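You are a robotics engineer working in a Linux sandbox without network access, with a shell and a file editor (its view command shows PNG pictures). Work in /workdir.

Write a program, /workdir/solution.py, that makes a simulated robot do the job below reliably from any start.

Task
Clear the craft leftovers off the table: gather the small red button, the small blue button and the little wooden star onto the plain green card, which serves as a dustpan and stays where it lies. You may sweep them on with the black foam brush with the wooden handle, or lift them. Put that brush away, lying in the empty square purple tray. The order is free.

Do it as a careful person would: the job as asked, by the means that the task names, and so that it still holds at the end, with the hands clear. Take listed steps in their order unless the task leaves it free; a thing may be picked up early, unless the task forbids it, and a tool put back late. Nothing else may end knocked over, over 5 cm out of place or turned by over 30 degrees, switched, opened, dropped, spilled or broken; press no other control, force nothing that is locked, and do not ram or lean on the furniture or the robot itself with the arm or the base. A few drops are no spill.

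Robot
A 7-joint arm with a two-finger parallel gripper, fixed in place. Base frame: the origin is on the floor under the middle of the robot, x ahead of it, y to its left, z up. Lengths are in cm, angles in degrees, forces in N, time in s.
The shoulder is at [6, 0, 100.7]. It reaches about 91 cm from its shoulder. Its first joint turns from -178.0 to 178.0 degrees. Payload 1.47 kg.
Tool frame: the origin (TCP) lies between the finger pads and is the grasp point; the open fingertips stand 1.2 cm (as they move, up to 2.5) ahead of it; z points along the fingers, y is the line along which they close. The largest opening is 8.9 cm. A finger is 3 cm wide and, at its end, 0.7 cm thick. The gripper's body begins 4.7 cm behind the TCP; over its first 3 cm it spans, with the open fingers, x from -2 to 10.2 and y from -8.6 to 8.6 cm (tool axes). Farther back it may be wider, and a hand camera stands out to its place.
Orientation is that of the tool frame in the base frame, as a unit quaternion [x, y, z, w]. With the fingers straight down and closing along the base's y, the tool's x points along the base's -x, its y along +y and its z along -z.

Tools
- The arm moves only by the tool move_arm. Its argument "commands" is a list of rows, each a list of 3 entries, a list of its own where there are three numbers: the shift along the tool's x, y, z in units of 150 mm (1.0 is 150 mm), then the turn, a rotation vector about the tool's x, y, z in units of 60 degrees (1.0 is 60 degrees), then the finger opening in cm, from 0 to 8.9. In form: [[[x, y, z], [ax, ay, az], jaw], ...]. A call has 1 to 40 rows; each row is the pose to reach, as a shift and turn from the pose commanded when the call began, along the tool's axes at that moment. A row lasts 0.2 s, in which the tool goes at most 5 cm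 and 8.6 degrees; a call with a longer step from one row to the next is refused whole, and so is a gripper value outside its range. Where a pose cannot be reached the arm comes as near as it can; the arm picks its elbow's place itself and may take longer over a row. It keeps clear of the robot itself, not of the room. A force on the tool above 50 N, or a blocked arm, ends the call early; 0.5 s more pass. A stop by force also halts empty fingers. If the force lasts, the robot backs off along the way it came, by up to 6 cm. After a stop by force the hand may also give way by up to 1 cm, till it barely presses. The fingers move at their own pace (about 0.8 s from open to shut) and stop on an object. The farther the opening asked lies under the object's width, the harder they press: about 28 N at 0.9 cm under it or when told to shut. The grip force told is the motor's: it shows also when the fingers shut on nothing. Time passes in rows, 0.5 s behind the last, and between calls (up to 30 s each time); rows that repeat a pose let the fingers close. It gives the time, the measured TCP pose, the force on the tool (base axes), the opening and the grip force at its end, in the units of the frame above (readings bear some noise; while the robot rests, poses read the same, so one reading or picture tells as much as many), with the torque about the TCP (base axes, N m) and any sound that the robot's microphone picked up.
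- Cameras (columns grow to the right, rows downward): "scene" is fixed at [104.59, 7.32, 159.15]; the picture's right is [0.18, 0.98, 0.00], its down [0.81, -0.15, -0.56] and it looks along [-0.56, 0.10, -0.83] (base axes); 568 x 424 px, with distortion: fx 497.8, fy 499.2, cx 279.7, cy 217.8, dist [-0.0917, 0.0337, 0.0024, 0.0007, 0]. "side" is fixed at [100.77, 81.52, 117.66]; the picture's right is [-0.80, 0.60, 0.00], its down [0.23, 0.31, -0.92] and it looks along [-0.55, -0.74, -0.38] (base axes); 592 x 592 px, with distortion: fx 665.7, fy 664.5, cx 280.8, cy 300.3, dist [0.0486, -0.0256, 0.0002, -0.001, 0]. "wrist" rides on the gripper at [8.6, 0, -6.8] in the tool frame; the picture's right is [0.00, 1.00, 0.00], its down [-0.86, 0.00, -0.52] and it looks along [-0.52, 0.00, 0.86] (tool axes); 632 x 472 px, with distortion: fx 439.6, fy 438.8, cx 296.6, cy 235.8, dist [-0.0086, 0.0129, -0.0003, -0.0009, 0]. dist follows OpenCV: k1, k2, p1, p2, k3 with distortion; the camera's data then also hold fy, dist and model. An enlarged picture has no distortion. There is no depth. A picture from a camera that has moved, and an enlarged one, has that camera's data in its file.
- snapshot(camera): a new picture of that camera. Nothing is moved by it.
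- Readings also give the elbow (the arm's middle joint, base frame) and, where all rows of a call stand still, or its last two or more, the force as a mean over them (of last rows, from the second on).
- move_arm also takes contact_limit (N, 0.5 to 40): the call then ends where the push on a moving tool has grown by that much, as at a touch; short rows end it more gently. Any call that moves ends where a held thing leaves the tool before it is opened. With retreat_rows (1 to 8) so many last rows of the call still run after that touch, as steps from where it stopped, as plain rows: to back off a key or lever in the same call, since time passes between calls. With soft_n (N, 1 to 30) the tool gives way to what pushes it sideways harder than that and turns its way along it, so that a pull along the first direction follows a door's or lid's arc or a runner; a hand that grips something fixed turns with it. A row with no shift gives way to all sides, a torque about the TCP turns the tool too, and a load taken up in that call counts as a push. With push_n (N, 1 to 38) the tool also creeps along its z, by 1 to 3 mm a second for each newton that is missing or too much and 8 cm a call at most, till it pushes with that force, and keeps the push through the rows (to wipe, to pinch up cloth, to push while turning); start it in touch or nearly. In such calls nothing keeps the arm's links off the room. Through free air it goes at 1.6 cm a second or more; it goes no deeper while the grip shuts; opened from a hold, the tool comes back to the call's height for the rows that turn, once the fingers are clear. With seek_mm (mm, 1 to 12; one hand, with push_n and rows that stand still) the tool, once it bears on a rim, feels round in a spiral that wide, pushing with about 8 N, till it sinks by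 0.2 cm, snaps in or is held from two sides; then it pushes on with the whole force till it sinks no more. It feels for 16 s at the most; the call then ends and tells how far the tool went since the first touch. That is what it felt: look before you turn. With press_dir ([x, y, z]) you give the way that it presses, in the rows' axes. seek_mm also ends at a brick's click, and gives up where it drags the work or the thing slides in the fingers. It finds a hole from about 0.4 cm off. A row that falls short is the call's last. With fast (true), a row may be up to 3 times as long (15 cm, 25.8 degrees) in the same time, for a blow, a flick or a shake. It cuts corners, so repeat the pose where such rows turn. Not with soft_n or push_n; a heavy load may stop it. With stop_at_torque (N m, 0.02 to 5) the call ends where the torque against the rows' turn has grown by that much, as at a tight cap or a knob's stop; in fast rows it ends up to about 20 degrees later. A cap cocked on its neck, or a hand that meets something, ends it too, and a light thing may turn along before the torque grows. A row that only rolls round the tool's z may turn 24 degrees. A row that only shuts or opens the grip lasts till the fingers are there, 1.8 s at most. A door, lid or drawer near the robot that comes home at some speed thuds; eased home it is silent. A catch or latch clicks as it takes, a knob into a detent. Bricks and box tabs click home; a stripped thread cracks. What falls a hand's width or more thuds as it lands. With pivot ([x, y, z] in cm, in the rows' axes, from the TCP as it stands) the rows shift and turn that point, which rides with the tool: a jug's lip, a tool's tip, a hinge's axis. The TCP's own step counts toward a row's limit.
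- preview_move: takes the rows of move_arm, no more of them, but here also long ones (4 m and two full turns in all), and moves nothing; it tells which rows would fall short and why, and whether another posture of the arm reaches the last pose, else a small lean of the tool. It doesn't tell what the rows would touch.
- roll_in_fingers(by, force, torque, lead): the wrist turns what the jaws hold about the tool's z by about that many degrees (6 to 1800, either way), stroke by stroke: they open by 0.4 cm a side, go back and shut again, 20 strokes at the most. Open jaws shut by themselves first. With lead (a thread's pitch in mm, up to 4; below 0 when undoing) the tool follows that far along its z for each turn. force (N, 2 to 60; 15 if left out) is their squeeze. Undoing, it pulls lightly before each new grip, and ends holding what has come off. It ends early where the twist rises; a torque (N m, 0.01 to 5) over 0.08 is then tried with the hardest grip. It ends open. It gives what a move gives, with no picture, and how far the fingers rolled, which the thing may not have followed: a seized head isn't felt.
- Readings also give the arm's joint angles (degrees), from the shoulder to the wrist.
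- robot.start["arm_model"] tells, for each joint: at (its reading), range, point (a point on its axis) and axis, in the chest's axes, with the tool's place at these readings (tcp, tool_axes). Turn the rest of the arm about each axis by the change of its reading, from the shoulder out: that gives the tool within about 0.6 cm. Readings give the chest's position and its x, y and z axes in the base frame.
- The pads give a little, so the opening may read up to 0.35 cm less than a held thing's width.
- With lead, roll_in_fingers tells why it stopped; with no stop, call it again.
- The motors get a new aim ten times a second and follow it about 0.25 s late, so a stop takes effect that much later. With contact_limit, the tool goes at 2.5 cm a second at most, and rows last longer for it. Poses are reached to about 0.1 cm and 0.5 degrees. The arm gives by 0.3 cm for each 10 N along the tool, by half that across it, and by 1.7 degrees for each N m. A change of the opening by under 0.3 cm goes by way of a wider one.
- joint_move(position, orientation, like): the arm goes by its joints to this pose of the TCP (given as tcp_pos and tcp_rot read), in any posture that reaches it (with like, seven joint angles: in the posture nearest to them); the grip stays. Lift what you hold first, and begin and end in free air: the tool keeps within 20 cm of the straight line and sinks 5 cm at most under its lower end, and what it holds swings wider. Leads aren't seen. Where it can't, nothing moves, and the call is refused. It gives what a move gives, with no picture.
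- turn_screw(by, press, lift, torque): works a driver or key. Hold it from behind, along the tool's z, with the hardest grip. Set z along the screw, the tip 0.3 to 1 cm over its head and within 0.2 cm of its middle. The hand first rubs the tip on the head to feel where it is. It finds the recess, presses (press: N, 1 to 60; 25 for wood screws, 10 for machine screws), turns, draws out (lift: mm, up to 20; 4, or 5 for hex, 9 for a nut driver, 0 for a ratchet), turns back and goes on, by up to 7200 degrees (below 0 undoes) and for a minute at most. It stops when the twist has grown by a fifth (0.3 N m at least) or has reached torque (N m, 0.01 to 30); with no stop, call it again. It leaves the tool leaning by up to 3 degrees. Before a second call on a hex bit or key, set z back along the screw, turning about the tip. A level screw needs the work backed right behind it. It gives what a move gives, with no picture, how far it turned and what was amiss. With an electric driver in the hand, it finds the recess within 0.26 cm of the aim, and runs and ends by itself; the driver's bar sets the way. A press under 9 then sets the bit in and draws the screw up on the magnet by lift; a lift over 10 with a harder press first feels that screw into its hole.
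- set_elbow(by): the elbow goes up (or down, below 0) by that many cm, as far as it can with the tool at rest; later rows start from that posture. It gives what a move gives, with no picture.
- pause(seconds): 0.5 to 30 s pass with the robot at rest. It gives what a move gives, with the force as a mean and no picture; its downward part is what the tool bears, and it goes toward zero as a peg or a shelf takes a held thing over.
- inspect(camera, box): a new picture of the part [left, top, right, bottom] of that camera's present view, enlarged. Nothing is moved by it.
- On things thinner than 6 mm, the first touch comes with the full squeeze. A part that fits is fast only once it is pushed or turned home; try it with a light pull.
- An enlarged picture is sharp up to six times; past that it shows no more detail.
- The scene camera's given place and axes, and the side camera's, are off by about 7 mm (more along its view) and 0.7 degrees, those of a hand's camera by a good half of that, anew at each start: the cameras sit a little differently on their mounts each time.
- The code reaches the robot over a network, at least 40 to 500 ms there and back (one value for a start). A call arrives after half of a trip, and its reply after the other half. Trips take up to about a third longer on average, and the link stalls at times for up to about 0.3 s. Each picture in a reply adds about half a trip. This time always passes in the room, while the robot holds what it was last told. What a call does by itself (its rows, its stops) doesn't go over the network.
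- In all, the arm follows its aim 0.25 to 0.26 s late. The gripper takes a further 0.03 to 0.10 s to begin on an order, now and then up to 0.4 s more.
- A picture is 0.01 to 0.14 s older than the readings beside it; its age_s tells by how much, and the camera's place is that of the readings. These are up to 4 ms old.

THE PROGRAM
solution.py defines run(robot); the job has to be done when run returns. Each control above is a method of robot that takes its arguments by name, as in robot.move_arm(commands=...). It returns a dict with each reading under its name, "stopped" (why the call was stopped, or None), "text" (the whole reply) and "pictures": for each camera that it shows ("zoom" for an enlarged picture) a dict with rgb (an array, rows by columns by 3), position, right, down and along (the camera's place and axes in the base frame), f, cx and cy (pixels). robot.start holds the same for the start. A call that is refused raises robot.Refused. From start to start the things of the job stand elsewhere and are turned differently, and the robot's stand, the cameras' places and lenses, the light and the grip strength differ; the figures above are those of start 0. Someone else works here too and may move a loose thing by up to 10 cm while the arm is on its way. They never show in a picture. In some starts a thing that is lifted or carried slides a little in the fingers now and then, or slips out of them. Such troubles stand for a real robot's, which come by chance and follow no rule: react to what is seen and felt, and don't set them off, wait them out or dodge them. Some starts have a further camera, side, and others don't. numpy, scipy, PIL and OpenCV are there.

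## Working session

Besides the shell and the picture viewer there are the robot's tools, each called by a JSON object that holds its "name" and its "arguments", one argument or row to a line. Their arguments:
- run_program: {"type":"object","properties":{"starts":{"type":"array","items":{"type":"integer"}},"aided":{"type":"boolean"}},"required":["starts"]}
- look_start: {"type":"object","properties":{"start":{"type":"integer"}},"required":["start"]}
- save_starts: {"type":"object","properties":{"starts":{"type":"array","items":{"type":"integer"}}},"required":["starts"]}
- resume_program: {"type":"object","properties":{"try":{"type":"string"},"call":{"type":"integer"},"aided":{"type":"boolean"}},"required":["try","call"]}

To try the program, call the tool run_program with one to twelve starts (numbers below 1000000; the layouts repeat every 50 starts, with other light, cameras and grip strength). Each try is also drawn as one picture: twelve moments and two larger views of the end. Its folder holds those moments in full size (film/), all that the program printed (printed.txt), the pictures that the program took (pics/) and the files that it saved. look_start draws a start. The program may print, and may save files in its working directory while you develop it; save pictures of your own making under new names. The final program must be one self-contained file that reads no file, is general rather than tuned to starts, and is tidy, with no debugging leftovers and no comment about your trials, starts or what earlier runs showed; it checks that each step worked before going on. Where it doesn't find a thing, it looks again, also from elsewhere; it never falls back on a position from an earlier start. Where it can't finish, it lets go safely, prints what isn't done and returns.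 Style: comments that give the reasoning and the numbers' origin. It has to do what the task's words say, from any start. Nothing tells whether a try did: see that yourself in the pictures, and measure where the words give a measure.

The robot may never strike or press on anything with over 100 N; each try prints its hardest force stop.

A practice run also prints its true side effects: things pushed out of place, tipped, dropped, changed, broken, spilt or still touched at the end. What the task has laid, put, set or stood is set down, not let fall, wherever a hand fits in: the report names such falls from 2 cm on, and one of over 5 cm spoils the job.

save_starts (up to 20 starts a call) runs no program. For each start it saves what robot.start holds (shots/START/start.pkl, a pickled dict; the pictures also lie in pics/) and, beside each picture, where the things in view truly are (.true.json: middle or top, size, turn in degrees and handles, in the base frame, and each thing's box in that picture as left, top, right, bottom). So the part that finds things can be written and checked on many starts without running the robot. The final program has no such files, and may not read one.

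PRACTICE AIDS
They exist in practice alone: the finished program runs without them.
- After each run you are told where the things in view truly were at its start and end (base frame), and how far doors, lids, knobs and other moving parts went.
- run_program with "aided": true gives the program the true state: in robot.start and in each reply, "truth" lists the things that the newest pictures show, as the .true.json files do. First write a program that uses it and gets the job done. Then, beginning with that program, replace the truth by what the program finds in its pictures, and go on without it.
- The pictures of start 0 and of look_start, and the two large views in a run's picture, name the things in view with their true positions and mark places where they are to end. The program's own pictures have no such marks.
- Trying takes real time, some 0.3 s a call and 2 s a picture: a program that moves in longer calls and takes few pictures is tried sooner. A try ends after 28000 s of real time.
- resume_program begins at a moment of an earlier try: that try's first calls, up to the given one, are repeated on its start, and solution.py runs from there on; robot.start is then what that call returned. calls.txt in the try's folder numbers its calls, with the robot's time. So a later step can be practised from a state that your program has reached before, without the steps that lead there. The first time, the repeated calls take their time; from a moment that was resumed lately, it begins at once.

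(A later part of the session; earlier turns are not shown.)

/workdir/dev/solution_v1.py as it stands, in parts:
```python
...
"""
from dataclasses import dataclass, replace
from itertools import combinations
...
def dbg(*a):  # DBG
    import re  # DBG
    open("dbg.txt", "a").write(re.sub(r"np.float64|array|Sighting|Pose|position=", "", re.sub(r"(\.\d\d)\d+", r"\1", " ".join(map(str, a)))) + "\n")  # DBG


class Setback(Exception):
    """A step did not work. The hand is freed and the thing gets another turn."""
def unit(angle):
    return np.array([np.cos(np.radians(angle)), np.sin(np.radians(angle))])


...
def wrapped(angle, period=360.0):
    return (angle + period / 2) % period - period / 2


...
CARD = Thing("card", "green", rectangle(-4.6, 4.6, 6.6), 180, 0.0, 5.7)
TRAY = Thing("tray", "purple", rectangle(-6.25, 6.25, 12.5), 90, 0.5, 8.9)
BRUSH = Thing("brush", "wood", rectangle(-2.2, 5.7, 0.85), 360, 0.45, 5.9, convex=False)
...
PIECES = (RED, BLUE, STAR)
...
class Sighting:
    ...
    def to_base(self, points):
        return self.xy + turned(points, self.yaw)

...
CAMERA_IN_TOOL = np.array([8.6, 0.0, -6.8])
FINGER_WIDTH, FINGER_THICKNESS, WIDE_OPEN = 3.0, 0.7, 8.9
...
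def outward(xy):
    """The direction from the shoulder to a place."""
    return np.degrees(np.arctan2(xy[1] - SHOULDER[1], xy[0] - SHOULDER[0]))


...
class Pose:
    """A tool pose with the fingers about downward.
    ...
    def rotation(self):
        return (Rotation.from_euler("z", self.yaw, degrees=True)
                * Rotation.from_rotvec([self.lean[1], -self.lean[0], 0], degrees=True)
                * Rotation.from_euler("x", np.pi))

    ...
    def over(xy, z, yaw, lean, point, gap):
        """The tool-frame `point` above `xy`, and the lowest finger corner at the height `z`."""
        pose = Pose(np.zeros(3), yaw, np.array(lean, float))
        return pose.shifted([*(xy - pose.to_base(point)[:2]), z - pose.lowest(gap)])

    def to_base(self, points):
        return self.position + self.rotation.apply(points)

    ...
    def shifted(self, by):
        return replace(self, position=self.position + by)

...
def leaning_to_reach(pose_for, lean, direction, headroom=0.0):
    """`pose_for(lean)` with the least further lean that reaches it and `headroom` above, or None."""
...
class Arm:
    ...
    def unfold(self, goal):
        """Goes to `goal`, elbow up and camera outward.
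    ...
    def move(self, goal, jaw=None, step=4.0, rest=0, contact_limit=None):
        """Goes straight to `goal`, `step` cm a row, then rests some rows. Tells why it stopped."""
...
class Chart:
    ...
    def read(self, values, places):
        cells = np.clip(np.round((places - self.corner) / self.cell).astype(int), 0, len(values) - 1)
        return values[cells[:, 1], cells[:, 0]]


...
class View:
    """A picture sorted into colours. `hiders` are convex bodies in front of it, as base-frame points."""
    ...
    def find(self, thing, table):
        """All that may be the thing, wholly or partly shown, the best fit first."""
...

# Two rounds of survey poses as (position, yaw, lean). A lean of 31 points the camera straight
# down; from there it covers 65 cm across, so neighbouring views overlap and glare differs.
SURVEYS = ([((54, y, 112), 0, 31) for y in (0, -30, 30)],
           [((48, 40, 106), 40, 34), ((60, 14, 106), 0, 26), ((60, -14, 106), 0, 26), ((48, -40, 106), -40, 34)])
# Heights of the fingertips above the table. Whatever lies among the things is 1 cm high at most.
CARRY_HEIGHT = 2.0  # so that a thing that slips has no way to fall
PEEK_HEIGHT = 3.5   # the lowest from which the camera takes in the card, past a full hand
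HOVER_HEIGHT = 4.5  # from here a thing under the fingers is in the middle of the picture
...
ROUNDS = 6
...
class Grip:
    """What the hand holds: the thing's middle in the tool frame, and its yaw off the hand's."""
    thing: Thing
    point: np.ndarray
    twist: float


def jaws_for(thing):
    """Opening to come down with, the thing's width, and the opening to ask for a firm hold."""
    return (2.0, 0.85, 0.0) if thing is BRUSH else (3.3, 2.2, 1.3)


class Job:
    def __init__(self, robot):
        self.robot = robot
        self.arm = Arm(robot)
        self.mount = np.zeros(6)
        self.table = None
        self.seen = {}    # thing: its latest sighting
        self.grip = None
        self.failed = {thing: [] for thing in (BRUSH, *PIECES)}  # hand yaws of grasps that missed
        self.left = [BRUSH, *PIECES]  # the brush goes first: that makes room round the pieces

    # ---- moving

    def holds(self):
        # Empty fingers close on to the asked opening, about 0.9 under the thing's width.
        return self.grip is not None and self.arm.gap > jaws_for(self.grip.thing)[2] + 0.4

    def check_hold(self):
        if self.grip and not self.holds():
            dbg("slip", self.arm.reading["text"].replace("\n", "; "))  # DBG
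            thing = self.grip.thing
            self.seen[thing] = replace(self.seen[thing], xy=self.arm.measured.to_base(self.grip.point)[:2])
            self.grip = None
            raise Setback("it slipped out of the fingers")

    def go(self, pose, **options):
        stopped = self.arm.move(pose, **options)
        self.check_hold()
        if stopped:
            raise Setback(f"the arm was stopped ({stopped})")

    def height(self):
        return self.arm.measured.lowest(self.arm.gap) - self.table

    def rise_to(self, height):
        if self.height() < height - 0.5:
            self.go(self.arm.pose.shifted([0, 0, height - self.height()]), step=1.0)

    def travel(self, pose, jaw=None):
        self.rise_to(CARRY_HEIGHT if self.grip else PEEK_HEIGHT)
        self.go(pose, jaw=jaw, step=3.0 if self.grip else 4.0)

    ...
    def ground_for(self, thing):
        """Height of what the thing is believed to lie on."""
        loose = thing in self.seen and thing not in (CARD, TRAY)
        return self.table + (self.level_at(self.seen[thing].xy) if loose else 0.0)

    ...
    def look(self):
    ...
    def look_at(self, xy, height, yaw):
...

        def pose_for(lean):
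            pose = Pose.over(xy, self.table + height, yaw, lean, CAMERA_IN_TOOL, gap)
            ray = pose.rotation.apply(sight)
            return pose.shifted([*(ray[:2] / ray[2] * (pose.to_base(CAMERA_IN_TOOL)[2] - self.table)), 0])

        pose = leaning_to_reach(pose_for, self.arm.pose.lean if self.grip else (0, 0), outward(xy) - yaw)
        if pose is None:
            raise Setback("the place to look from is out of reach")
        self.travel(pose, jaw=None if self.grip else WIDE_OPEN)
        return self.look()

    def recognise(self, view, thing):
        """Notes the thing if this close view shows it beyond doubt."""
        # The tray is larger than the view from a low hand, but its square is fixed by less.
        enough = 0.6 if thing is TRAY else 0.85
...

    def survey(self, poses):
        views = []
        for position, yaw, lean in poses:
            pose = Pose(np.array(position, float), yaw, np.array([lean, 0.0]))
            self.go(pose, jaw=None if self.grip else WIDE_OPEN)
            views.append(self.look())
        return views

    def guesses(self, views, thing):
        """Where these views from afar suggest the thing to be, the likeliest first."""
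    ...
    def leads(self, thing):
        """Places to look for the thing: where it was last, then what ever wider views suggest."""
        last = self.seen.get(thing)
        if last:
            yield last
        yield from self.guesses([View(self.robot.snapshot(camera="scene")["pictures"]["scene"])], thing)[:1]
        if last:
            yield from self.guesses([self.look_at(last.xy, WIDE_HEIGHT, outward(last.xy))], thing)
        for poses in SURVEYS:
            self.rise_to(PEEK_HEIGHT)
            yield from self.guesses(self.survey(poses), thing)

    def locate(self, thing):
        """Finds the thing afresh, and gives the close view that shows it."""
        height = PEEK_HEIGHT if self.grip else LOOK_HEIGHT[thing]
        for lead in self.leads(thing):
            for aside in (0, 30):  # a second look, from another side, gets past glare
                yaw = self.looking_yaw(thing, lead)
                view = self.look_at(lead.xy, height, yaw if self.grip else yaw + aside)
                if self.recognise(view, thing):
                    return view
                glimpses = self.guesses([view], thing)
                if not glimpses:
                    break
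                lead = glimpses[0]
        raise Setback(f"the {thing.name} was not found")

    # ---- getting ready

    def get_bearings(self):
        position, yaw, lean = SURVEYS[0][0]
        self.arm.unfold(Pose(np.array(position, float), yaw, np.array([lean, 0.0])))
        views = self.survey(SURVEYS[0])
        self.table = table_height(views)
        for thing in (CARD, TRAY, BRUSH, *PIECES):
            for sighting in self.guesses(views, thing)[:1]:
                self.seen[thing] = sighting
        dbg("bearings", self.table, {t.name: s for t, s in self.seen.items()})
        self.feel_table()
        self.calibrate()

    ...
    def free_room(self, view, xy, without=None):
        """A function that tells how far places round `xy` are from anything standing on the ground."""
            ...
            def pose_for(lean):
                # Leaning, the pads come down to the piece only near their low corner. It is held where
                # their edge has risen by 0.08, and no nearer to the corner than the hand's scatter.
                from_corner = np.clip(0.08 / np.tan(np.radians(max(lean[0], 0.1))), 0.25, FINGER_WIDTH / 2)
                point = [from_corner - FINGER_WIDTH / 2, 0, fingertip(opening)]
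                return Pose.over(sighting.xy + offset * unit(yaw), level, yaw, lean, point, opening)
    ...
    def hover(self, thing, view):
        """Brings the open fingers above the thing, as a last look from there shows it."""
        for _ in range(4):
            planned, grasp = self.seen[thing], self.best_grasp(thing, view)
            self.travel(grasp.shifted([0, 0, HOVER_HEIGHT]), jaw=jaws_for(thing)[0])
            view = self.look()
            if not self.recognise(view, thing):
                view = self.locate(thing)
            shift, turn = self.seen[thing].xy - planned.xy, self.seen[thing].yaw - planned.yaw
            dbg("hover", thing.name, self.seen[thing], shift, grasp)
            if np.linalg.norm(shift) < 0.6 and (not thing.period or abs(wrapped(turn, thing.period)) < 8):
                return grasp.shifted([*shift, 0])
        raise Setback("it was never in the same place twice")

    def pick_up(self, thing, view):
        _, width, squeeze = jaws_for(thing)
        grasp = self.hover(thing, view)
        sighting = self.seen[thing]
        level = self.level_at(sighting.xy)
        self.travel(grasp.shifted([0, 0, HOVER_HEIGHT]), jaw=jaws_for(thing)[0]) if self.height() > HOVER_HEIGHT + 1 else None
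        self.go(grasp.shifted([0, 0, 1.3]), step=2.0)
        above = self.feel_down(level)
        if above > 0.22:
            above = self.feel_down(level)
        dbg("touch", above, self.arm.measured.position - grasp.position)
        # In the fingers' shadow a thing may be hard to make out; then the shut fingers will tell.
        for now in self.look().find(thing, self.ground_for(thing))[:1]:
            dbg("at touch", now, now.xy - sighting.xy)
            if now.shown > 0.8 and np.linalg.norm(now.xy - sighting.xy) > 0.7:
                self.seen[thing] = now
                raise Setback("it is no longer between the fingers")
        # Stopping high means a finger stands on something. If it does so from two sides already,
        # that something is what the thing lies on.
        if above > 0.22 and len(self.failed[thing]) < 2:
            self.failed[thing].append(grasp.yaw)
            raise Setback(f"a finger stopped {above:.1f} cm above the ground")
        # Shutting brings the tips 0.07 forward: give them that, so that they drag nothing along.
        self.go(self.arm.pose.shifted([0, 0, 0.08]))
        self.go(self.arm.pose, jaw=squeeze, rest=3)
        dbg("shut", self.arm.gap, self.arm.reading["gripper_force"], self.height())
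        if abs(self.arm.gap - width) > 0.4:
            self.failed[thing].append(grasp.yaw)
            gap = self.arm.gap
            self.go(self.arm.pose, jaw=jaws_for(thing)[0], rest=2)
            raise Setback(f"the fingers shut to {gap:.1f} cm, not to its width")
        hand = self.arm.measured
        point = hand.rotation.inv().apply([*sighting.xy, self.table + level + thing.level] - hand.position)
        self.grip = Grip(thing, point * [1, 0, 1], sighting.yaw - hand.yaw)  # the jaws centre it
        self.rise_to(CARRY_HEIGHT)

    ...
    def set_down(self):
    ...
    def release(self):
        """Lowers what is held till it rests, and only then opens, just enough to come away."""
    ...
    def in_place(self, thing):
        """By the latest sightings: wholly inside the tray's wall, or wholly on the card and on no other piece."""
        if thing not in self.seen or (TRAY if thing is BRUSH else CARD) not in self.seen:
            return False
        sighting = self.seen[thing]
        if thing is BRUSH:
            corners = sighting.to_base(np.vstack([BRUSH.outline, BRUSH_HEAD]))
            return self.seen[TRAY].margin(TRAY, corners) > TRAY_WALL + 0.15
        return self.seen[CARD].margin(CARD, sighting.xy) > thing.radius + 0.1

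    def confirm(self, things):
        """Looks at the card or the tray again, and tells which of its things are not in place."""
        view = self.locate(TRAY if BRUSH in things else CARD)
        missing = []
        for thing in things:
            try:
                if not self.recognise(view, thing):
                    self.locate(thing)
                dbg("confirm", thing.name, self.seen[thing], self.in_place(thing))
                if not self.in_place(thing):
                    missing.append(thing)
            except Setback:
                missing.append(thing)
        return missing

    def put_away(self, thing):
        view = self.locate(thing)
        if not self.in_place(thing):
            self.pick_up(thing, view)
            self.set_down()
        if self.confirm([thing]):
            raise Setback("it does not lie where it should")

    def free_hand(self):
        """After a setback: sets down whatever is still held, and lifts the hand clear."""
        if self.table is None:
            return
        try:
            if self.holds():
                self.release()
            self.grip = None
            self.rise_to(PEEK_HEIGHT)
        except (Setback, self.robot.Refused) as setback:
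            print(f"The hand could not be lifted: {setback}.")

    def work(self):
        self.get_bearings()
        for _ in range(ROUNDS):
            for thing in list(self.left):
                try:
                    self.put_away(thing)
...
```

```bash
cd /workdir && ls runs/007_start103 runs/007_start103/film | head -40; sed -n 60,100p runs/007_start103/calls.txt | cut -c1-260
```

```text
runs/007_start103:
calls.txt
dbg.txt
film
film.png
pics
printed.txt
solution.py

runs/007_start103/film:
00_0s.png
01_18s.png
02_35s.png
03_54s.png
04_67s.png
05_78s.png
06_94s.png
07_106s.png
08_118s.png
09_145s.png
10_161s.png
11_179s.png
60 99.7 s move_arm
61 99.8 s snapshot
62 102.3 s move_arm
63 102.4 s snapshot
64 104.3 s move_arm
65 104.3 s snapshot
66 105.6 s move_arm
67 108.8 s move_arm
68 109.0 s snapshot
69 109.9 s move_arm
70 111.7 s move_arm
71 113.2 s move_arm
72 114.6 s move_arm
73 116.5 s move_arm
74 116.6 s snapshot
75 118.1 s move_arm
76 118.2 s snapshot
77 119.4 s move_arm
78 122.7 s move_arm
79 122.8 s snapshot
80 123.8 s move_arm
81 125.6 s move_arm
82 126.6 s move_arm
83 128.5 s move_arm
84 128.7 s snapshot
85 130.9 s move_arm
86 135.3 s move_arm
87 136.1 s move_arm
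88 137.4 s move_arm
89 138.8 s move_arm
90 142.2 s move_arm
91 142.4 s snapshot
92 144.9 s move_arm
93 145.0 s snapshot
94 147.0 s move_arm
95 147.1 s snapshot
96 148.3 s move_arm
97 151.9 s move_arm
98 152.0 s snapshot
99 153.0 s move_arm
100 154.8 s move_arm
```

```bash
cd /workdir && cat > solution.py <<'E'
import numpy as np
from scipy.spatial.transform import Rotation
def run(robot):
    r=robot.start
    print(r.get("tcp_pos"), r.get("contact_force"))
    r=robot.pause(seconds=0.5)
    R=Rotation.from_quat(r["tcp_rot"])
    def mv(d,jaw,n=1):
        s=(R.inv().apply(d)/15).tolist()
        r=robot.move_arm(commands=[[s,[0,0,0],jaw]]*n)
        print(d,jaw,n,r["tcp_pos"],r["tcp_rot"],r["contact_force"],r["finger_gap"])
    print(r["tcp_pos"],r["tcp_rot"],r["contact_force"])
    mv([0,0,0.08],3.3)
    mv([0,0,0],3.3,4)
    mv([0,0,0],3.3,4)
    for k in range(6):
        mv([0,0,0.08],3.3)
        mv([0,0,0],3.3,2)
        mv([0,0,-0.08],3.3)
        mv([0,0,0],3.3,2)
E
```

```text
(no output)
```

{"name": "resume_program", "arguments": {
  "try": "007_start103",
  "call": 68
}}

```text
start 103: the program ran to its end; ended at 137 s after 28 calls; force stops 0; side effects: none; picture: runs/008_start103/film.png
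truly, at the start (base frame, cm): button middle [61.5, 44.4, 76.2], turned -115.0 degrees; card blank middle [44.9, 17.6, 76.0], turned -38.0 degrees; button middle [42.6, 7.2, 76.2], turned 3.0 degrees; wooden star middle [61.1, 22.5, 76.2], turned -67.0 degrees; foam paste brush middle [49.4, -13.3, 76.4], turned -57.0 degrees; die tray middle [58.1, -32.8, 76.5], turned -56.0 degrees; card front middle [71.0, 51.5, 76.0], turned -87.0 degrees; ink pad lid middle [80.0, 39.5, 76.6], turned -81.0 degrees
truly, at the end (base frame, cm): button middle [61.5, 44.4, 76.2], turned -115.0 degrees; card blank middle [44.9, 17.6, 76.0], turned -38.0 degrees; button middle [44.2, 14.9, 76.2], turned -46.0 degrees; wooden star middle [61.1, 22.5, 76.2], turned -67.0 degrees; foam paste brush middle [58.1, -32.8, 76.8], turned -10.0 degrees; die tray middle [58.1, -32.8, 76.5], turned -56.0 degrees; card front middle [71.0, 51.5, 76.0], turned -87.0 degrees; ink pad lid middle [80.0, 39.5, 76.6], turned -81.0 degrees; ink pad middle [82.0, 29.7, 76.7], turned -96.0 degrees; clear stamp block middle [91.2, 39.5, 76.5], turned -104.0 degrees; calendar door middle [92.7, 25.2, 78.8], turned to -0.0 degrees (shut 0.0, open 115.0); calendar door middle [91.5, 21.0, 78.7], turned to 7.0 degrees (shut 0.0, open 115.0); bare clear stamp middle [84.6, 13.1, 76.1], turned -104.0 degrees; torn end flap middle [90.4, 18.2, 76.7], turned to -0.0 degrees (shut 75.0, open 0.0); calendar door middle [97.0, 26.0, 78.9], turned to -0.0 degrees (shut 0.0, open 115.0); calendar door middle [95.8, 21.8, 78.5], turned to -0.0 degrees (shut 0.0, open 115.0)
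truly, parts that move: folder flap turns from 0 (shut) to 165 (open) degrees: -0.2 at the start, -0.2 to -0.2 on the way, -0.2 at the end; punch lever turns from 0 (shut) to 14 (open) degrees: -0 at the start, -0 to -0 on the way, -0 at the end; calendar door turns from 0 (shut) to 115 (open) degrees: -0 at the start, -0 to -0 on the way, -0 at the end; calendar door turns from 0 (shut) to 115 (open) degrees: 7 at the start, 7 to 7 on the way, 7 at the end; calendar door turns from 0 (shut) to 115 (open) degrees: -0 at the start, -0 to -0 on the way, -0 at the end; torn end flap turns from 75 (shut) to 0 (open) degrees: -0 at the start, -0 to -0 on the way, -0 at the end; calendar door turns from 0 (shut) to 115 (open) degrees: -0 at the start, -0 to -0 on the way, -0 at the end; calendar door turns from 0 (shut) to 115 (open) degrees: -0 at the start, -0 to -0 on the way, -0 at the end
 [0.944, 0.33, 0.014, -0.007] [-0.6, -0.8, -1.1]
[0, 0, 0.08] 3.3 1 [61.51, 44.33, 78.63] [0.944, 0.33, 0.014, -0.007] [-0.1, 0.6, -0.3] 3.28
[0, 0, 0] 3.3 4 [61.51, 44.33, 78.62] [0.944, 0.33, 0.014, -0.007] [0.7, 0.4, 0.0] 3.28
[0, 0, 0] 3.3 4 [61.51, 44.33, 78.63] [0.944, 0.33, 0.014, -0.007] [-0.3, -0.3, 1.1] 3.28
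[0, 0, 0.08] 3.3 1 [61.51, 44.33, 78.63] [0.944, 0.33, 0.014, -0.007] [0.2, -0.3, 0.9] 3.28
[0, 0, 0] 3.3 2 [61.51, 44.33, 78.63] [0.944, 0.33, 0.014, -0.007] [-0.5, 0.6, 0.6] 3.28
[0, 0, -0.08] 3.3 1 [61.51, 44.33, 78.63] [0.944, 0.33, 0.014, -0.007] [-0.2, 0.2, 0.3] 3.28
[0, 0, 0] 3.3 2 [61.51, 44.33, 78.63] [0.944, 0.33, 0.014, -0.007] [0.3, 0.6, -1.0] 3.28
[0, 0, 0.08] 3.3 1 [61.52, 44.34, 78.74] [0.944, 0.33, 0.014, -0.007] [-0.5, 0.5, 0.2] 3.28
[0, 0, 0] 3.3 2 [61.52, 44.34, 78.72] [0.944, 0.33, 0.014, -0.007] [0.1, 0.9, 0.2] 3.28
[0, 0, -0.08] 3.3 1 [61.51, 44.35, 78.61] [0.944, 0.33, 0.014, -0.007] [-0.8, 0.3, 0.0] 3.28
[0, 0, 0] 3.3 2 [61.51, 44.35, 78.62] [0.944, 0.33, 0.014, -0.007] [0.1, -0.1, 0.3] 3.28
[0, 0, 0.08] 3.3 1 [61.5, 44.35, 78.62] [0.944, 0.33, 0.014, -0.007] [0.4, -0.4, 0.1] 3.28
[0, 0, 0] 3.3 2 [61.51, 44.35, 78.62] [0.944, 0.33, 0.014, -0.007] [0.4, -0.8, -0.8] 3.28
[0, 0, -0.08] 3.3 1 [61.51, 44.35, 78.62] [0.944, 0.33, 0.014, -0.007] [0.4, -0.5, 0.2] 3.28
[0, 0, 0] 3.3 2 [61.51, 44.35, 78.62] [0.944, 0.33, 0.014, -0.007] [-0.4, -0.8, -0.4] 3.28
[0, 0, 0.08] 3.3 1 [61.5, 44.34, 78.72] [0.944, 0.33, 0.014, -0.007] [0.7, -1.2, 0.4] 3.28
[0, 0, 0] 3.3 2 [61.49, 44.34, 78.71] [0.944, 0.33, 0.014, -0.007] [-1.1, -0.4, -0.2] 3.28
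[0, 0, -0.08] 3.3 1 [61.51, 44.34, 78.61] [0.944, 0.33, 0.014, -0.007] [-0.7, -0.4, 0.1] 3.28
[0, 0, 0] 3.3 2 [61.51, 44.34, 78.63] [0.944, 0.33, 0.014, -0.007] [-0.4, -0.4, 1.1] 3.28
[0, 0, 0.08] 3.3 1 [61.5, 44.34, 78.74] [0.944, 0.33, 0.014, -0.007] [-0.6, -0.6, -0.5] 3.28
[0, 0, 0] 3.3 2 [61.5, 44.34, 78.73] [0.944, 0.33, 0.014, -0.007] [0.1, 0.5, 0.3] 3.28
[0, 0, -0.08] 3.3 1 [61.51, 44.34, 78.59] [0.944, 0.33, 0.014, -0.007] [0.0, 0.1, -0.2] 3.28
[0, 0, 0] 3.3 2 [61.5, 44.34, 78.61] [0.944, 0.33, 0.014, -0.007] [0.4, -0.3, 0.5] 3.28
[0, 0, 0.08] 3.3 1 [61.51, 44.34, 78.72] [0.944, 0.33, 0.014, -0.007] [0.5, 0.1, -0.8] 3.28
[0, 0, 0] 3.3 2 [61.52, 44.34, 78.7] [0.944, 0.33, 0.014, -0.007] [0.6, 0.2, -0.1] 3.28
[0, 0, -0.08] 3.3 1 [61.48, 44.34, 78.61] [0.944, 0.33, 0.014, -0.007] [0.0, -0.5, 0.5] 3.28
[0, 0, 0] 3.3 2 [61.49, 44.34, 78.62] [0.944, 0.33, 0.014, -0.007] [-0.2, 1.1, -0.4] 3.28
```

```bash
cd /workdir && head -3 runs/008_start103/printed.txt; cat > solution.py <<'E'
import numpy as np
from scipy.spatial.transform import Rotation
def run(robot):
    r=robot.start
    print(r.get("tcp_pos"), r.get("tcp_rot"), r.get("contact_force"), r["finger_gap"])
    R=Rotation.from_quat(r["tcp_rot"])
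    def mv(d,jaw,n=1):
        s=(R.inv().apply(d)/15).tolist()
        r=robot.move_arm(commands=[[s,[0,0,0],jaw]]*n)
        print(d,jaw,n,r["tcp_pos"],r["tcp_rot"],r["contact_force"],r["finger_gap"],r["gripper_force"])
    mv([0,0,0],1.3,4)
    robot.snapshot(camera="wrist")
    robot.inspect(camera="wrist",box=[200,250,420,472])
E
```

```text
[61.5, 44.35, 78.51] [-0.4, 0.0, 1.2]
[61.51, 44.35, 78.51] [0.944, 0.33, 0.014, -0.007] [-0.6, -0.8, -1.1]
[0, 0, 0.08] 3.3 1 [61.51, 44.33, 78.63] [0.944, 0.33, 0.014, -0.007] [-0.1, 0.6, -0.3] 3.28
```

{"name": "resume_program", "arguments": {
  "try": "007_start103",
  "call": 69
}}

```text
start 103: the program ran to its end; ended at 115 s after 3 calls; force stops 0; side effects: button is still touched; picture: runs/009_start103/film.png
truly, at the start (base frame, cm): button middle [61.5, 44.4, 76.2], turned -115.0 degrees; card blank middle [44.9, 17.6, 76.0], turned -38.0 degrees; button middle [42.6, 7.2, 76.2], turned 3.0 degrees; wooden star middle [61.1, 22.5, 76.2], turned -67.0 degrees; foam paste brush middle [49.4, -13.3, 76.4], turned -57.0 degrees; die tray middle [58.1, -32.8, 76.5], turned -56.0 degrees; card front middle [71.0, 51.5, 76.0], turned -87.0 degrees; ink pad lid middle [80.0, 39.5, 76.6], turned -81.0 degrees
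truly, at the end (base frame, cm): button middle [61.5, 44.4, 76.2], turned -115.0 degrees; card blank middle [44.9, 17.6, 76.0], turned -38.0 degrees; button middle [44.2, 14.9, 76.2], turned -46.0 degrees; wooden star middle [61.1, 22.5, 76.2], turned -67.0 degrees; foam paste brush middle [58.1, -32.8, 76.8], turned -10.0 degrees; die tray middle [58.1, -32.8, 76.5], turned -56.0 degrees; card front middle [71.0, 51.5, 76.0], turned -87.0 degrees; ink pad lid middle [80.0, 39.5, 76.6], turned -81.0 degrees; ink pad middle [82.0, 29.7, 76.7], turned -96.0 degrees; clear stamp block middle [91.2, 39.5, 76.5], turned -104.0 degrees; calendar door middle [92.7, 25.2, 78.8], turned to -0.0 degrees (shut 0.0, open 115.0); calendar door middle [91.5, 21.0, 78.7], turned to 7.0 degrees (shut 0.0, open 115.0); bare clear stamp middle [84.6, 13.1, 76.1], turned -104.0 degrees; torn end flap middle [90.4, 18.2, 76.7], turned to -0.0 degrees (shut 75.0, open 0.0); calendar door middle [97.0, 26.0, 78.9], turned to -0.0 degrees (shut 0.0, open 115.0); calendar door middle [95.8, 21.8, 78.5], turned to -0.0 degrees (shut 0.0, open 115.0)
truly, parts that move: calendar door turns from 0 (shut) to 115 (open) degrees: -0 at the start, -0 to -0 on the way, -0 at the end; calendar door turns from 0 (shut) to 115 (open) degrees: 7 at the start, 7 to 7 on the way, 7 at the end; torn end flap turns from 75 (shut) to 0 (open) degrees: -0 at the start, -0 to -0 on the way, -0 at the end; calendar door turns from 0 (shut) to 115 (open) degrees: -0 at the start, -0 to -0 on the way, -0 at the end; calendar door turns from 0 (shut) to 115 (open) degrees: -0 at the start, -0 to -0 on the way, -0 at the end
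[61.52, 44.35, 78.63] [0.944, 0.33, 0.014, -0.007] [0.0, 0.3, -0.9] 3.28
[0, 0, 0] 1.3 4 [61.51, 44.35, 78.62] [0.944, 0.33, 0.014, -0.007] [-0.8, 0.0, -0.2] 2.15 27.1
```

```bash
cd /workdir && cat > solution.py <<'E'
import numpy as np
def run(robot):
    r=robot.start
    print(r["text"])
    print(robot.pause(seconds=0.5)["text"])
    robot.snapshot(camera="wrist")
    robot.inspect(camera="wrist",box=[200,250,420,472])
E
```

```text
(no output)
```

{"name": "resume_program", "arguments": {
  "try": "007_start103",
  "call": 70
}}

```text
start 103: the program ran to its end; ended at 116 s after 3 calls; force stops 0; side effects: button is still touched; picture: runs/010_start103/film.png
truly, at the start (base frame, cm): button middle [61.5, 44.4, 76.2], turned -115.0 degrees; card blank middle [44.9, 17.6, 76.0], turned -38.0 degrees; button middle [42.6, 7.2, 76.2], turned 3.0 degrees; wooden star middle [61.1, 22.5, 76.2], turned -67.0 degrees; foam paste brush middle [49.4, -13.3, 76.4], turned -57.0 degrees; die tray middle [58.1, -32.8, 76.5], turned -56.0 degrees; card front middle [71.0, 51.5, 76.0], turned -87.0 degrees; ink pad lid middle [80.0, 39.5, 76.6], turned -81.0 degrees
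truly, at the end (base frame, cm): button middle [61.5, 44.4, 76.2], turned -115.0 degrees; card blank middle [44.9, 17.6, 76.0], turned -38.0 degrees; button middle [44.2, 14.9, 76.2], turned -46.0 degrees; wooden star middle [61.1, 22.5, 76.2], turned -67.0 degrees; foam paste brush middle [58.1, -32.8, 76.8], turned -10.0 degrees; die tray middle [58.1, -32.8, 76.5], turned -56.0 degrees; card front middle [71.0, 51.5, 76.0], turned -87.0 degrees; ink pad lid middle [80.0, 39.5, 76.6], turned -81.0 degrees; ink pad middle [82.0, 29.7, 76.7], turned -96.0 degrees; clear stamp block middle [91.2, 39.5, 76.5], turned -104.0 degrees; calendar door middle [92.7, 25.2, 78.8], turned to -0.0 degrees (shut 0.0, open 115.0); calendar door middle [91.5, 21.0, 78.7], turned to 7.0 degrees (shut 0.0, open 115.0); bare clear stamp middle [84.6, 13.1, 76.1], turned -104.0 degrees; torn end flap middle [90.4, 18.2, 76.7], turned to -0.0 degrees (shut 75.0, open 0.0); calendar door middle [97.0, 26.0, 78.9], turned to -0.0 degrees (shut 0.0, open 115.0); calendar door middle [95.8, 21.8, 78.5], turned to -0.0 degrees (shut 0.0, open 115.0)
truly, parts that move: calendar door turns from 0 (shut) to 115 (open) degrees: -0 at the start, -0 to -0 on the way, -0 at the end; calendar door turns from 0 (shut) to 115 (open) degrees: 7 at the start, 7 to 7 on the way, 7 at the end; torn end flap turns from 75 (shut) to 0 (open) degrees: -0 at the start, -0 to -0 on the way, -0 at the end; calendar door turns from 0 (shut) to 115 (open) degrees: -0 at the start, -0 to -0 on the way, -0 at the end; calendar door turns from 0 (shut) to 115 (open) degrees: -0 at the start, -0 to -0 on the way, -0 at the end
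clock: 114.3
tcp_pos: [61.51, 44.35, 78.62]
tcp_rot: [0.944, 0.33, 0.014, -0.007]
contact_force: [0.0, 0.3, -0.9]
mean force: [0.09, -0.09, 0.02]
torque: [0.0, 0.01, 0.03]
finger_gap: 2.15
gripper_force: 27.6
joint angles: [30.0, 62.8, 17.8, 52.3, -17.2, 65.2, 6.7]
elbow: [29.45, 15.6, 109.55]
joints allow a turn about the tool's z of: [180.0, -190.0]
chest position: [-0.02, -0.01, 100.69]
chest axes: [[1.0, 0.0, 0.0], [0.0, 1.0, 0.0], [0.0, 0.0, 1.0]]
clock: 115.4
tcp_pos: [61.51, 44.35, 78.62]
tcp_rot: [0.944, 0.33, 0.014, -0.007]
contact_force: [0.2, 0.6, -0.7]
mean force: [0.04, -0.01, 0.14]
torque: [-0.02, -0.03, -0.05]
finger_gap: 2.15
gripper_force: 27.4
joint angles: [30.0, 62.8, 17.8, 52.3, -17.2, 65.2, 6.7]
elbow: [29.45, 15.6, 109.55]
chest position: [-0.02, -0.01, 100.69]
chest axes: [[1.0, 0.0, 0.0], [0.0, 1.0, 0.0], [0.0, 0.0, 1.0]]
```

```bash
cd /workdir && cp dev/solution_v1.py solution.py && python3 - <<'E'
import re
s=open('solution.py').read()
def rep(a,b,n=1):
    global s
    assert s.count(a)==n,(a,s.count(a))
    s=s.replace(a,b)

# mark all debugging lines
s="\n".join(l+"  # DBG" if re.match(r"\s*dbg\(",l) and not l.endswith("# DBG") else l for l in s.split("\n"))

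rep('''    """What the hand holds: the thing's middle in the tool frame, and its yaw off the hand's."""
    thing: Thing
    point: np.ndarray
    twist: float
''','''    thing: Thing
    point: np.ndarray  # its middle, in the tool frame
    twist: float       # its yaw off the hand's
    source: Pose       # where the hand took it
''')
rep('''def jaws_for(thing):
''','''def place_for(thing):
    return TRAY if thing is BRUSH else CARD


def jaws_for(thing):
''')
# look_at: never fails for reach
rep('''        def pose_for(lean):
            pose = Pose.over(xy, self.table + height, yaw, lean, CAMERA_IN_TOOL, gap)
            ray = pose.rotation.apply(sight)
            return pose.shifted([*(ray[:2] / ray[2] * (pose.to_base(CAMERA_IN_TOOL)[2] - self.table)), 0])

        pose = leaning_to_reach(pose_for, self.arm.pose.lean if self.grip else (0, 0), outward(xy) - yaw)
        if pose is None:
            raise Setback("the place to look from is out of reach")
''','''        def pose_for(lean):
            pose = Pose.over(xy, self.table + height, yaw, lean, CAMERA_IN_TOOL, gap)
            ray = pose.rotation.apply(sight)
            return pose.shifted([*(ray[:2] / ray[2] * (pose.to_base(CAMERA_IN_TOOL)[2] - self.table)), 0])

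        lean = self.arm.pose.lean if self.grip else (0, 0)
        for _ in range(10):
            pose = leaning_to_reach(pose_for, lean, outward(xy) - yaw)
            if pose:
                break
            xy = xy - 2 * unit(outward(xy))  # too far to be in the middle, but it can still be in view
        else:
            raise Setback("the place to look from is out of reach")
''')
rep('''        yield from self.guesses([View(self.robot.snapshot(camera="scene")["pictures"]["scene"])], thing)[:1]
        if last:
''','''        yield from self.guesses([View(self.robot.snapshot(camera="scene")["pictures"]["scene"])], thing)[:1]
        if self.grip:  # nothing is carried up high, from where a slip would be a fall
            return
        if last:
''')
rep('''                lead = glimpses[0]
        raise Setback(f"the {thing.name} was not found")
''','''                lead = glimpses[0]
        self.seen.pop(thing, None)
        raise Setback(f"the {thing.name} was not found")
''')
rep('''    def survey(self, poses):
        views = []
        for position, yaw, lean in poses:
            pose = Pose(np.array(position, float), yaw, np.array([lean, 0.0]))
            self.go(pose, jaw=None if self.grip else WIDE_OPEN)
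            views.append(self.look())
        return views
''','''    def survey(self, poses):
        views = []
        for pose in poses:
            self.go(pose, jaw=WIDE_OPEN)
            views.append(self.look())
        return views
''')
rep('''# Two rounds of survey poses as (position, yaw, lean). A lean of 31 points the camera straight
# down; from there it covers 65 cm across, so neighbouring views overlap and glare differs.
SURVEYS = ([((54, y, 112), 0, 31) for y in (0, -30, 30)],
           [((48, 40, 106), 40, 34), ((60, 14, 106), 0, 26), ((60, -14, 106), 0, 26), ((48, -40, 106), -40, 34)])
''','''# Two rounds of survey poses as (x, y, z, yaw, lean). A lean of 31 points the camera straight
# down; from there it covers 65 cm across, so neighbouring views overlap and glare differs.
SURVEYS = [[Pose(np.array([x, y, z], float), yaw, np.array([lean, 0.0])) for x, y, z, yaw, lean in poses]
           for poses in ([(54, 0, 112, 0, 31), (54, -30, 112, 0, 31), (54, 30, 112, 0, 31)],
                         [(48, 40, 106, 40, 34), (60, 14, 106, 0, 26), (60, -14, 106, 0, 26),
                          (48, -40, 106, -40, 34)])]
''')
rep('''        position, yaw, lean = SURVEYS[0][0]
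        self.arm.unfold(Pose(np.array(position, float), yaw, np.array([lean, 0.0])))
        views''','''        views''')
rep('''        self.travel(grasp.shifted([0, 0, HOVER_HEIGHT]), jaw=jaws_for(thing)[0]) if self.height() > HOVER_HEIGHT + 1 else None
''','')
rep('''            if not self.recognise(view, thing):
                view = self.locate(thing)
            shift, turn = self.seen[thing].xy - planned.xy, self.seen[thing].yaw - planned.yaw
            dbg("hover", thing.name, self.seen[thing], shift, grasp)  # DBG
            if np.linalg.norm(shift) < 0.6 and (not thing.period or abs(wrapped(turn, thing.period)) < 8):
                return grasp.shifted([*shift, 0])
''','''            in_view = self.recognise(view, thing)
            if not in_view:
                view = self.locate(thing)
            shift, turn = self.seen[thing].xy - planned.xy, self.seen[thing].yaw - planned.yaw
            dbg("hover", thing.name, self.seen[thing], shift, grasp)  # DBG
            if np.linalg.norm(shift) < 0.6 and (not thing.period or abs(wrapped(turn, thing.period)) < 8):
                grasp = grasp.shifted([*shift, 0])
                if not in_view:  # the hand went off to look from elsewhere
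                    self.travel(grasp.shifted([0, 0, HOVER_HEIGHT]), jaw=jaws_for(thing)[0])
                return grasp
''')
rep('''        for now in self.look().find(thing, self.ground_for(thing))[:1]:
            dbg("at touch", now, now.xy - sighting.xy)  # DBG
            if now.shown > 0.8 and np.linalg.norm(now.xy - sighting.xy) > 0.7:
                self.seen[thing] = now
                raise Setback("it is no longer between the fingers")
''','''        if self.recognise(self.look(), thing) and np.linalg.norm(self.seen[thing].xy - sighting.xy) > 0.7:
            raise Setback("it is no longer between the fingers")
''')
rep('''        # Shutting brings the tips 0.07 forward: give them that, so that they drag nothing along.
        self.go(self.arm.pose.shifted([0, 0, 0.08]))
''','''        # The tips stay on the ground as they shut: any higher, they could ride up a piece's rim.
''')
rep('''        self.grip = Grip(thing, point * [1, 0, 1], sighting.yaw - hand.yaw)  # the jaws centre it
''','''        point[1] = 0  # the jaws centre it
        self.grip = Grip(thing, point, sighting.yaw - hand.yaw, self.arm.pose)
''')
rep('''        thing = self.grip.thing
        target = TRAY if thing is BRUSH else CARD
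        room = self.free_room(self.locate(target), self.seen[target].xy, without=None)
''','''        thing = self.grip.thing
        target = place_for(thing)
        room = self.free_room(self.locate(target), self.seen[target].xy)
''')
rep('''        """By the latest sightings: wholly inside the tray's wall, or wholly on the card and on no other piece."""
        if thing not in self.seen or (TRAY if thing is BRUSH else CARD) not in self.seen:
''','''        """By the latest sightings: wholly inside the tray's wall, or wholly on the card."""
        if thing not in self.seen or place_for(thing) not in self.seen:
''')
i=s.index("    def confirm(self, things):")
s=s[:i]+'''    def confirm(self, things):
        """Looks at the card or the tray again, and tells which of its things are not in place."""
        view = self.locate(place_for(things[0]))
        for thing in things:
            if not self.recognise(view, thing):
                self.attempt(thing.name, self.locate, thing)
            dbg("confirm", thing.name, self.seen.get(thing), self.in_place(thing))  # DBG
        return [thing for thing in things if not self.in_place(thing)]

    # ---- the whole job

    def put_away(self, thing):
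        if place_for(thing) not in self.seen:  # a search from high up needs an empty hand
            self.locate(place_for(thing))
        view = self.locate(thing)
        if not self.in_place(thing):
            self.pick_up(thing, view)
            self.set_down()
        if self.confirm([thing]):
            raise Setback("it does not lie where it should")

    def last_check(self):
        """What was done early may have been moved since."""
        self.left = self.confirm([BRUSH]) + self.confirm(PIECES)
        self.finished = not self.left

    def free_hand(self):
        """Puts whatever is still held back where it was taken, and lifts the hand clear."""
        try:
            if self.holds():
                self.arm.move(self.grip.source.shifted([0, 0, CARRY_HEIGHT]), step=3.0)
                self.release()
            self.grip = None
            if self.table is not None:
                self.rise_to(PEEK_HEIGHT)
        except (Setback, self.robot.Refused) as setback:
            print(f"The hand could not be lifted: {setback}.")

    def attempt(self, subject, step, *arguments):
        """Runs a step and tells whether it worked. If not, the hand is left empty and clear."""
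        try:
            step(*arguments)
            return True
        except (Setback, self.robot.Refused) as setback:
            print(f"Setback ({subject}): {setback}.")
            self.free_hand()
            return False

    def work(self):
        self.attempt("unfolding", self.arm.unfold, SURVEYS[0][0])
        if not any(self.attempt("getting ready", self.get_bearings) for _ in range(3)):
            return
        for _ in range(ROUNDS):
            self.left = [thing for thing in self.left if not self.attempt(thing.name, self.put_away, thing)]
            if not self.left:
                self.attempt("last check", self.last_check)
            if self.finished:
                return


def run(robot):
    job = Job(robot)
    job.work()
    if job.finished:
        print("Done: both buttons and the star lie on the card, and the brush lies in the tray.")
    else:
        print("Not done:", ", ".join(thing.name for thing in job.left) or "the last check")
'''
rep('''        self.left = [BRUSH, *PIECES]  # the brush goes first: that makes room round the pieces
''','''        self.left = [BRUSH, *PIECES]  # the brush goes first: that makes room round the pieces
        self.finished = False
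''')
open('solution.py','w').write(s)
E
python3 -c "import solution" && python3 -m pyflakes solution.py 2>/dev/null; diff <(grep -c DBG solution.py) /dev/null
```

```text
1d0
< 16
```

```bash
cd /workdir && python3 - <<'E'
s=open('solution.py').read()
def rep(a,b,n=1):
    global s
    assert s.count(a)==n,(a,s.count(a))
    s=s.replace(a,b)
rep('''        for thing in things:
            if not self.recognise(view, thing):
                self.attempt(thing.name, self.locate, thing)
            dbg("confirm", thing.name, self.seen.get(thing), self.in_place(thing))  # DBG
        return [thing for thing in things if not self.in_place(thing)]
''','''        found = [thing for thing in things
                 if self.recognise(view, thing) or self.attempt(thing.name, self.locate, thing)]
        for thing in things: dbg("confirm", thing.name, self.seen.get(thing), self.in_place(thing))  # DBG
        return [thing for thing in things if not (thing in found and self.in_place(thing))]
''')
rep('''            if self.holds():
                self.arm.move(self.grip.source.shifted([0, 0, CARRY_HEIGHT]), step=3.0)
                self.release()
''','''            if self.holds():
                with suppress(Setback):  # with the way barred, it is set down on the spot
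                    self.travel(self.grip.source.shifted([0, 0, CARRY_HEIGHT]))
            if self.holds():
                self.release()
''')
rep('''from dataclasses import''','''from contextlib import suppress
from dataclasses import''')
open('solution.py','w').write(s)
E
python3 -c "import solution"
```

```text
(no output)
```

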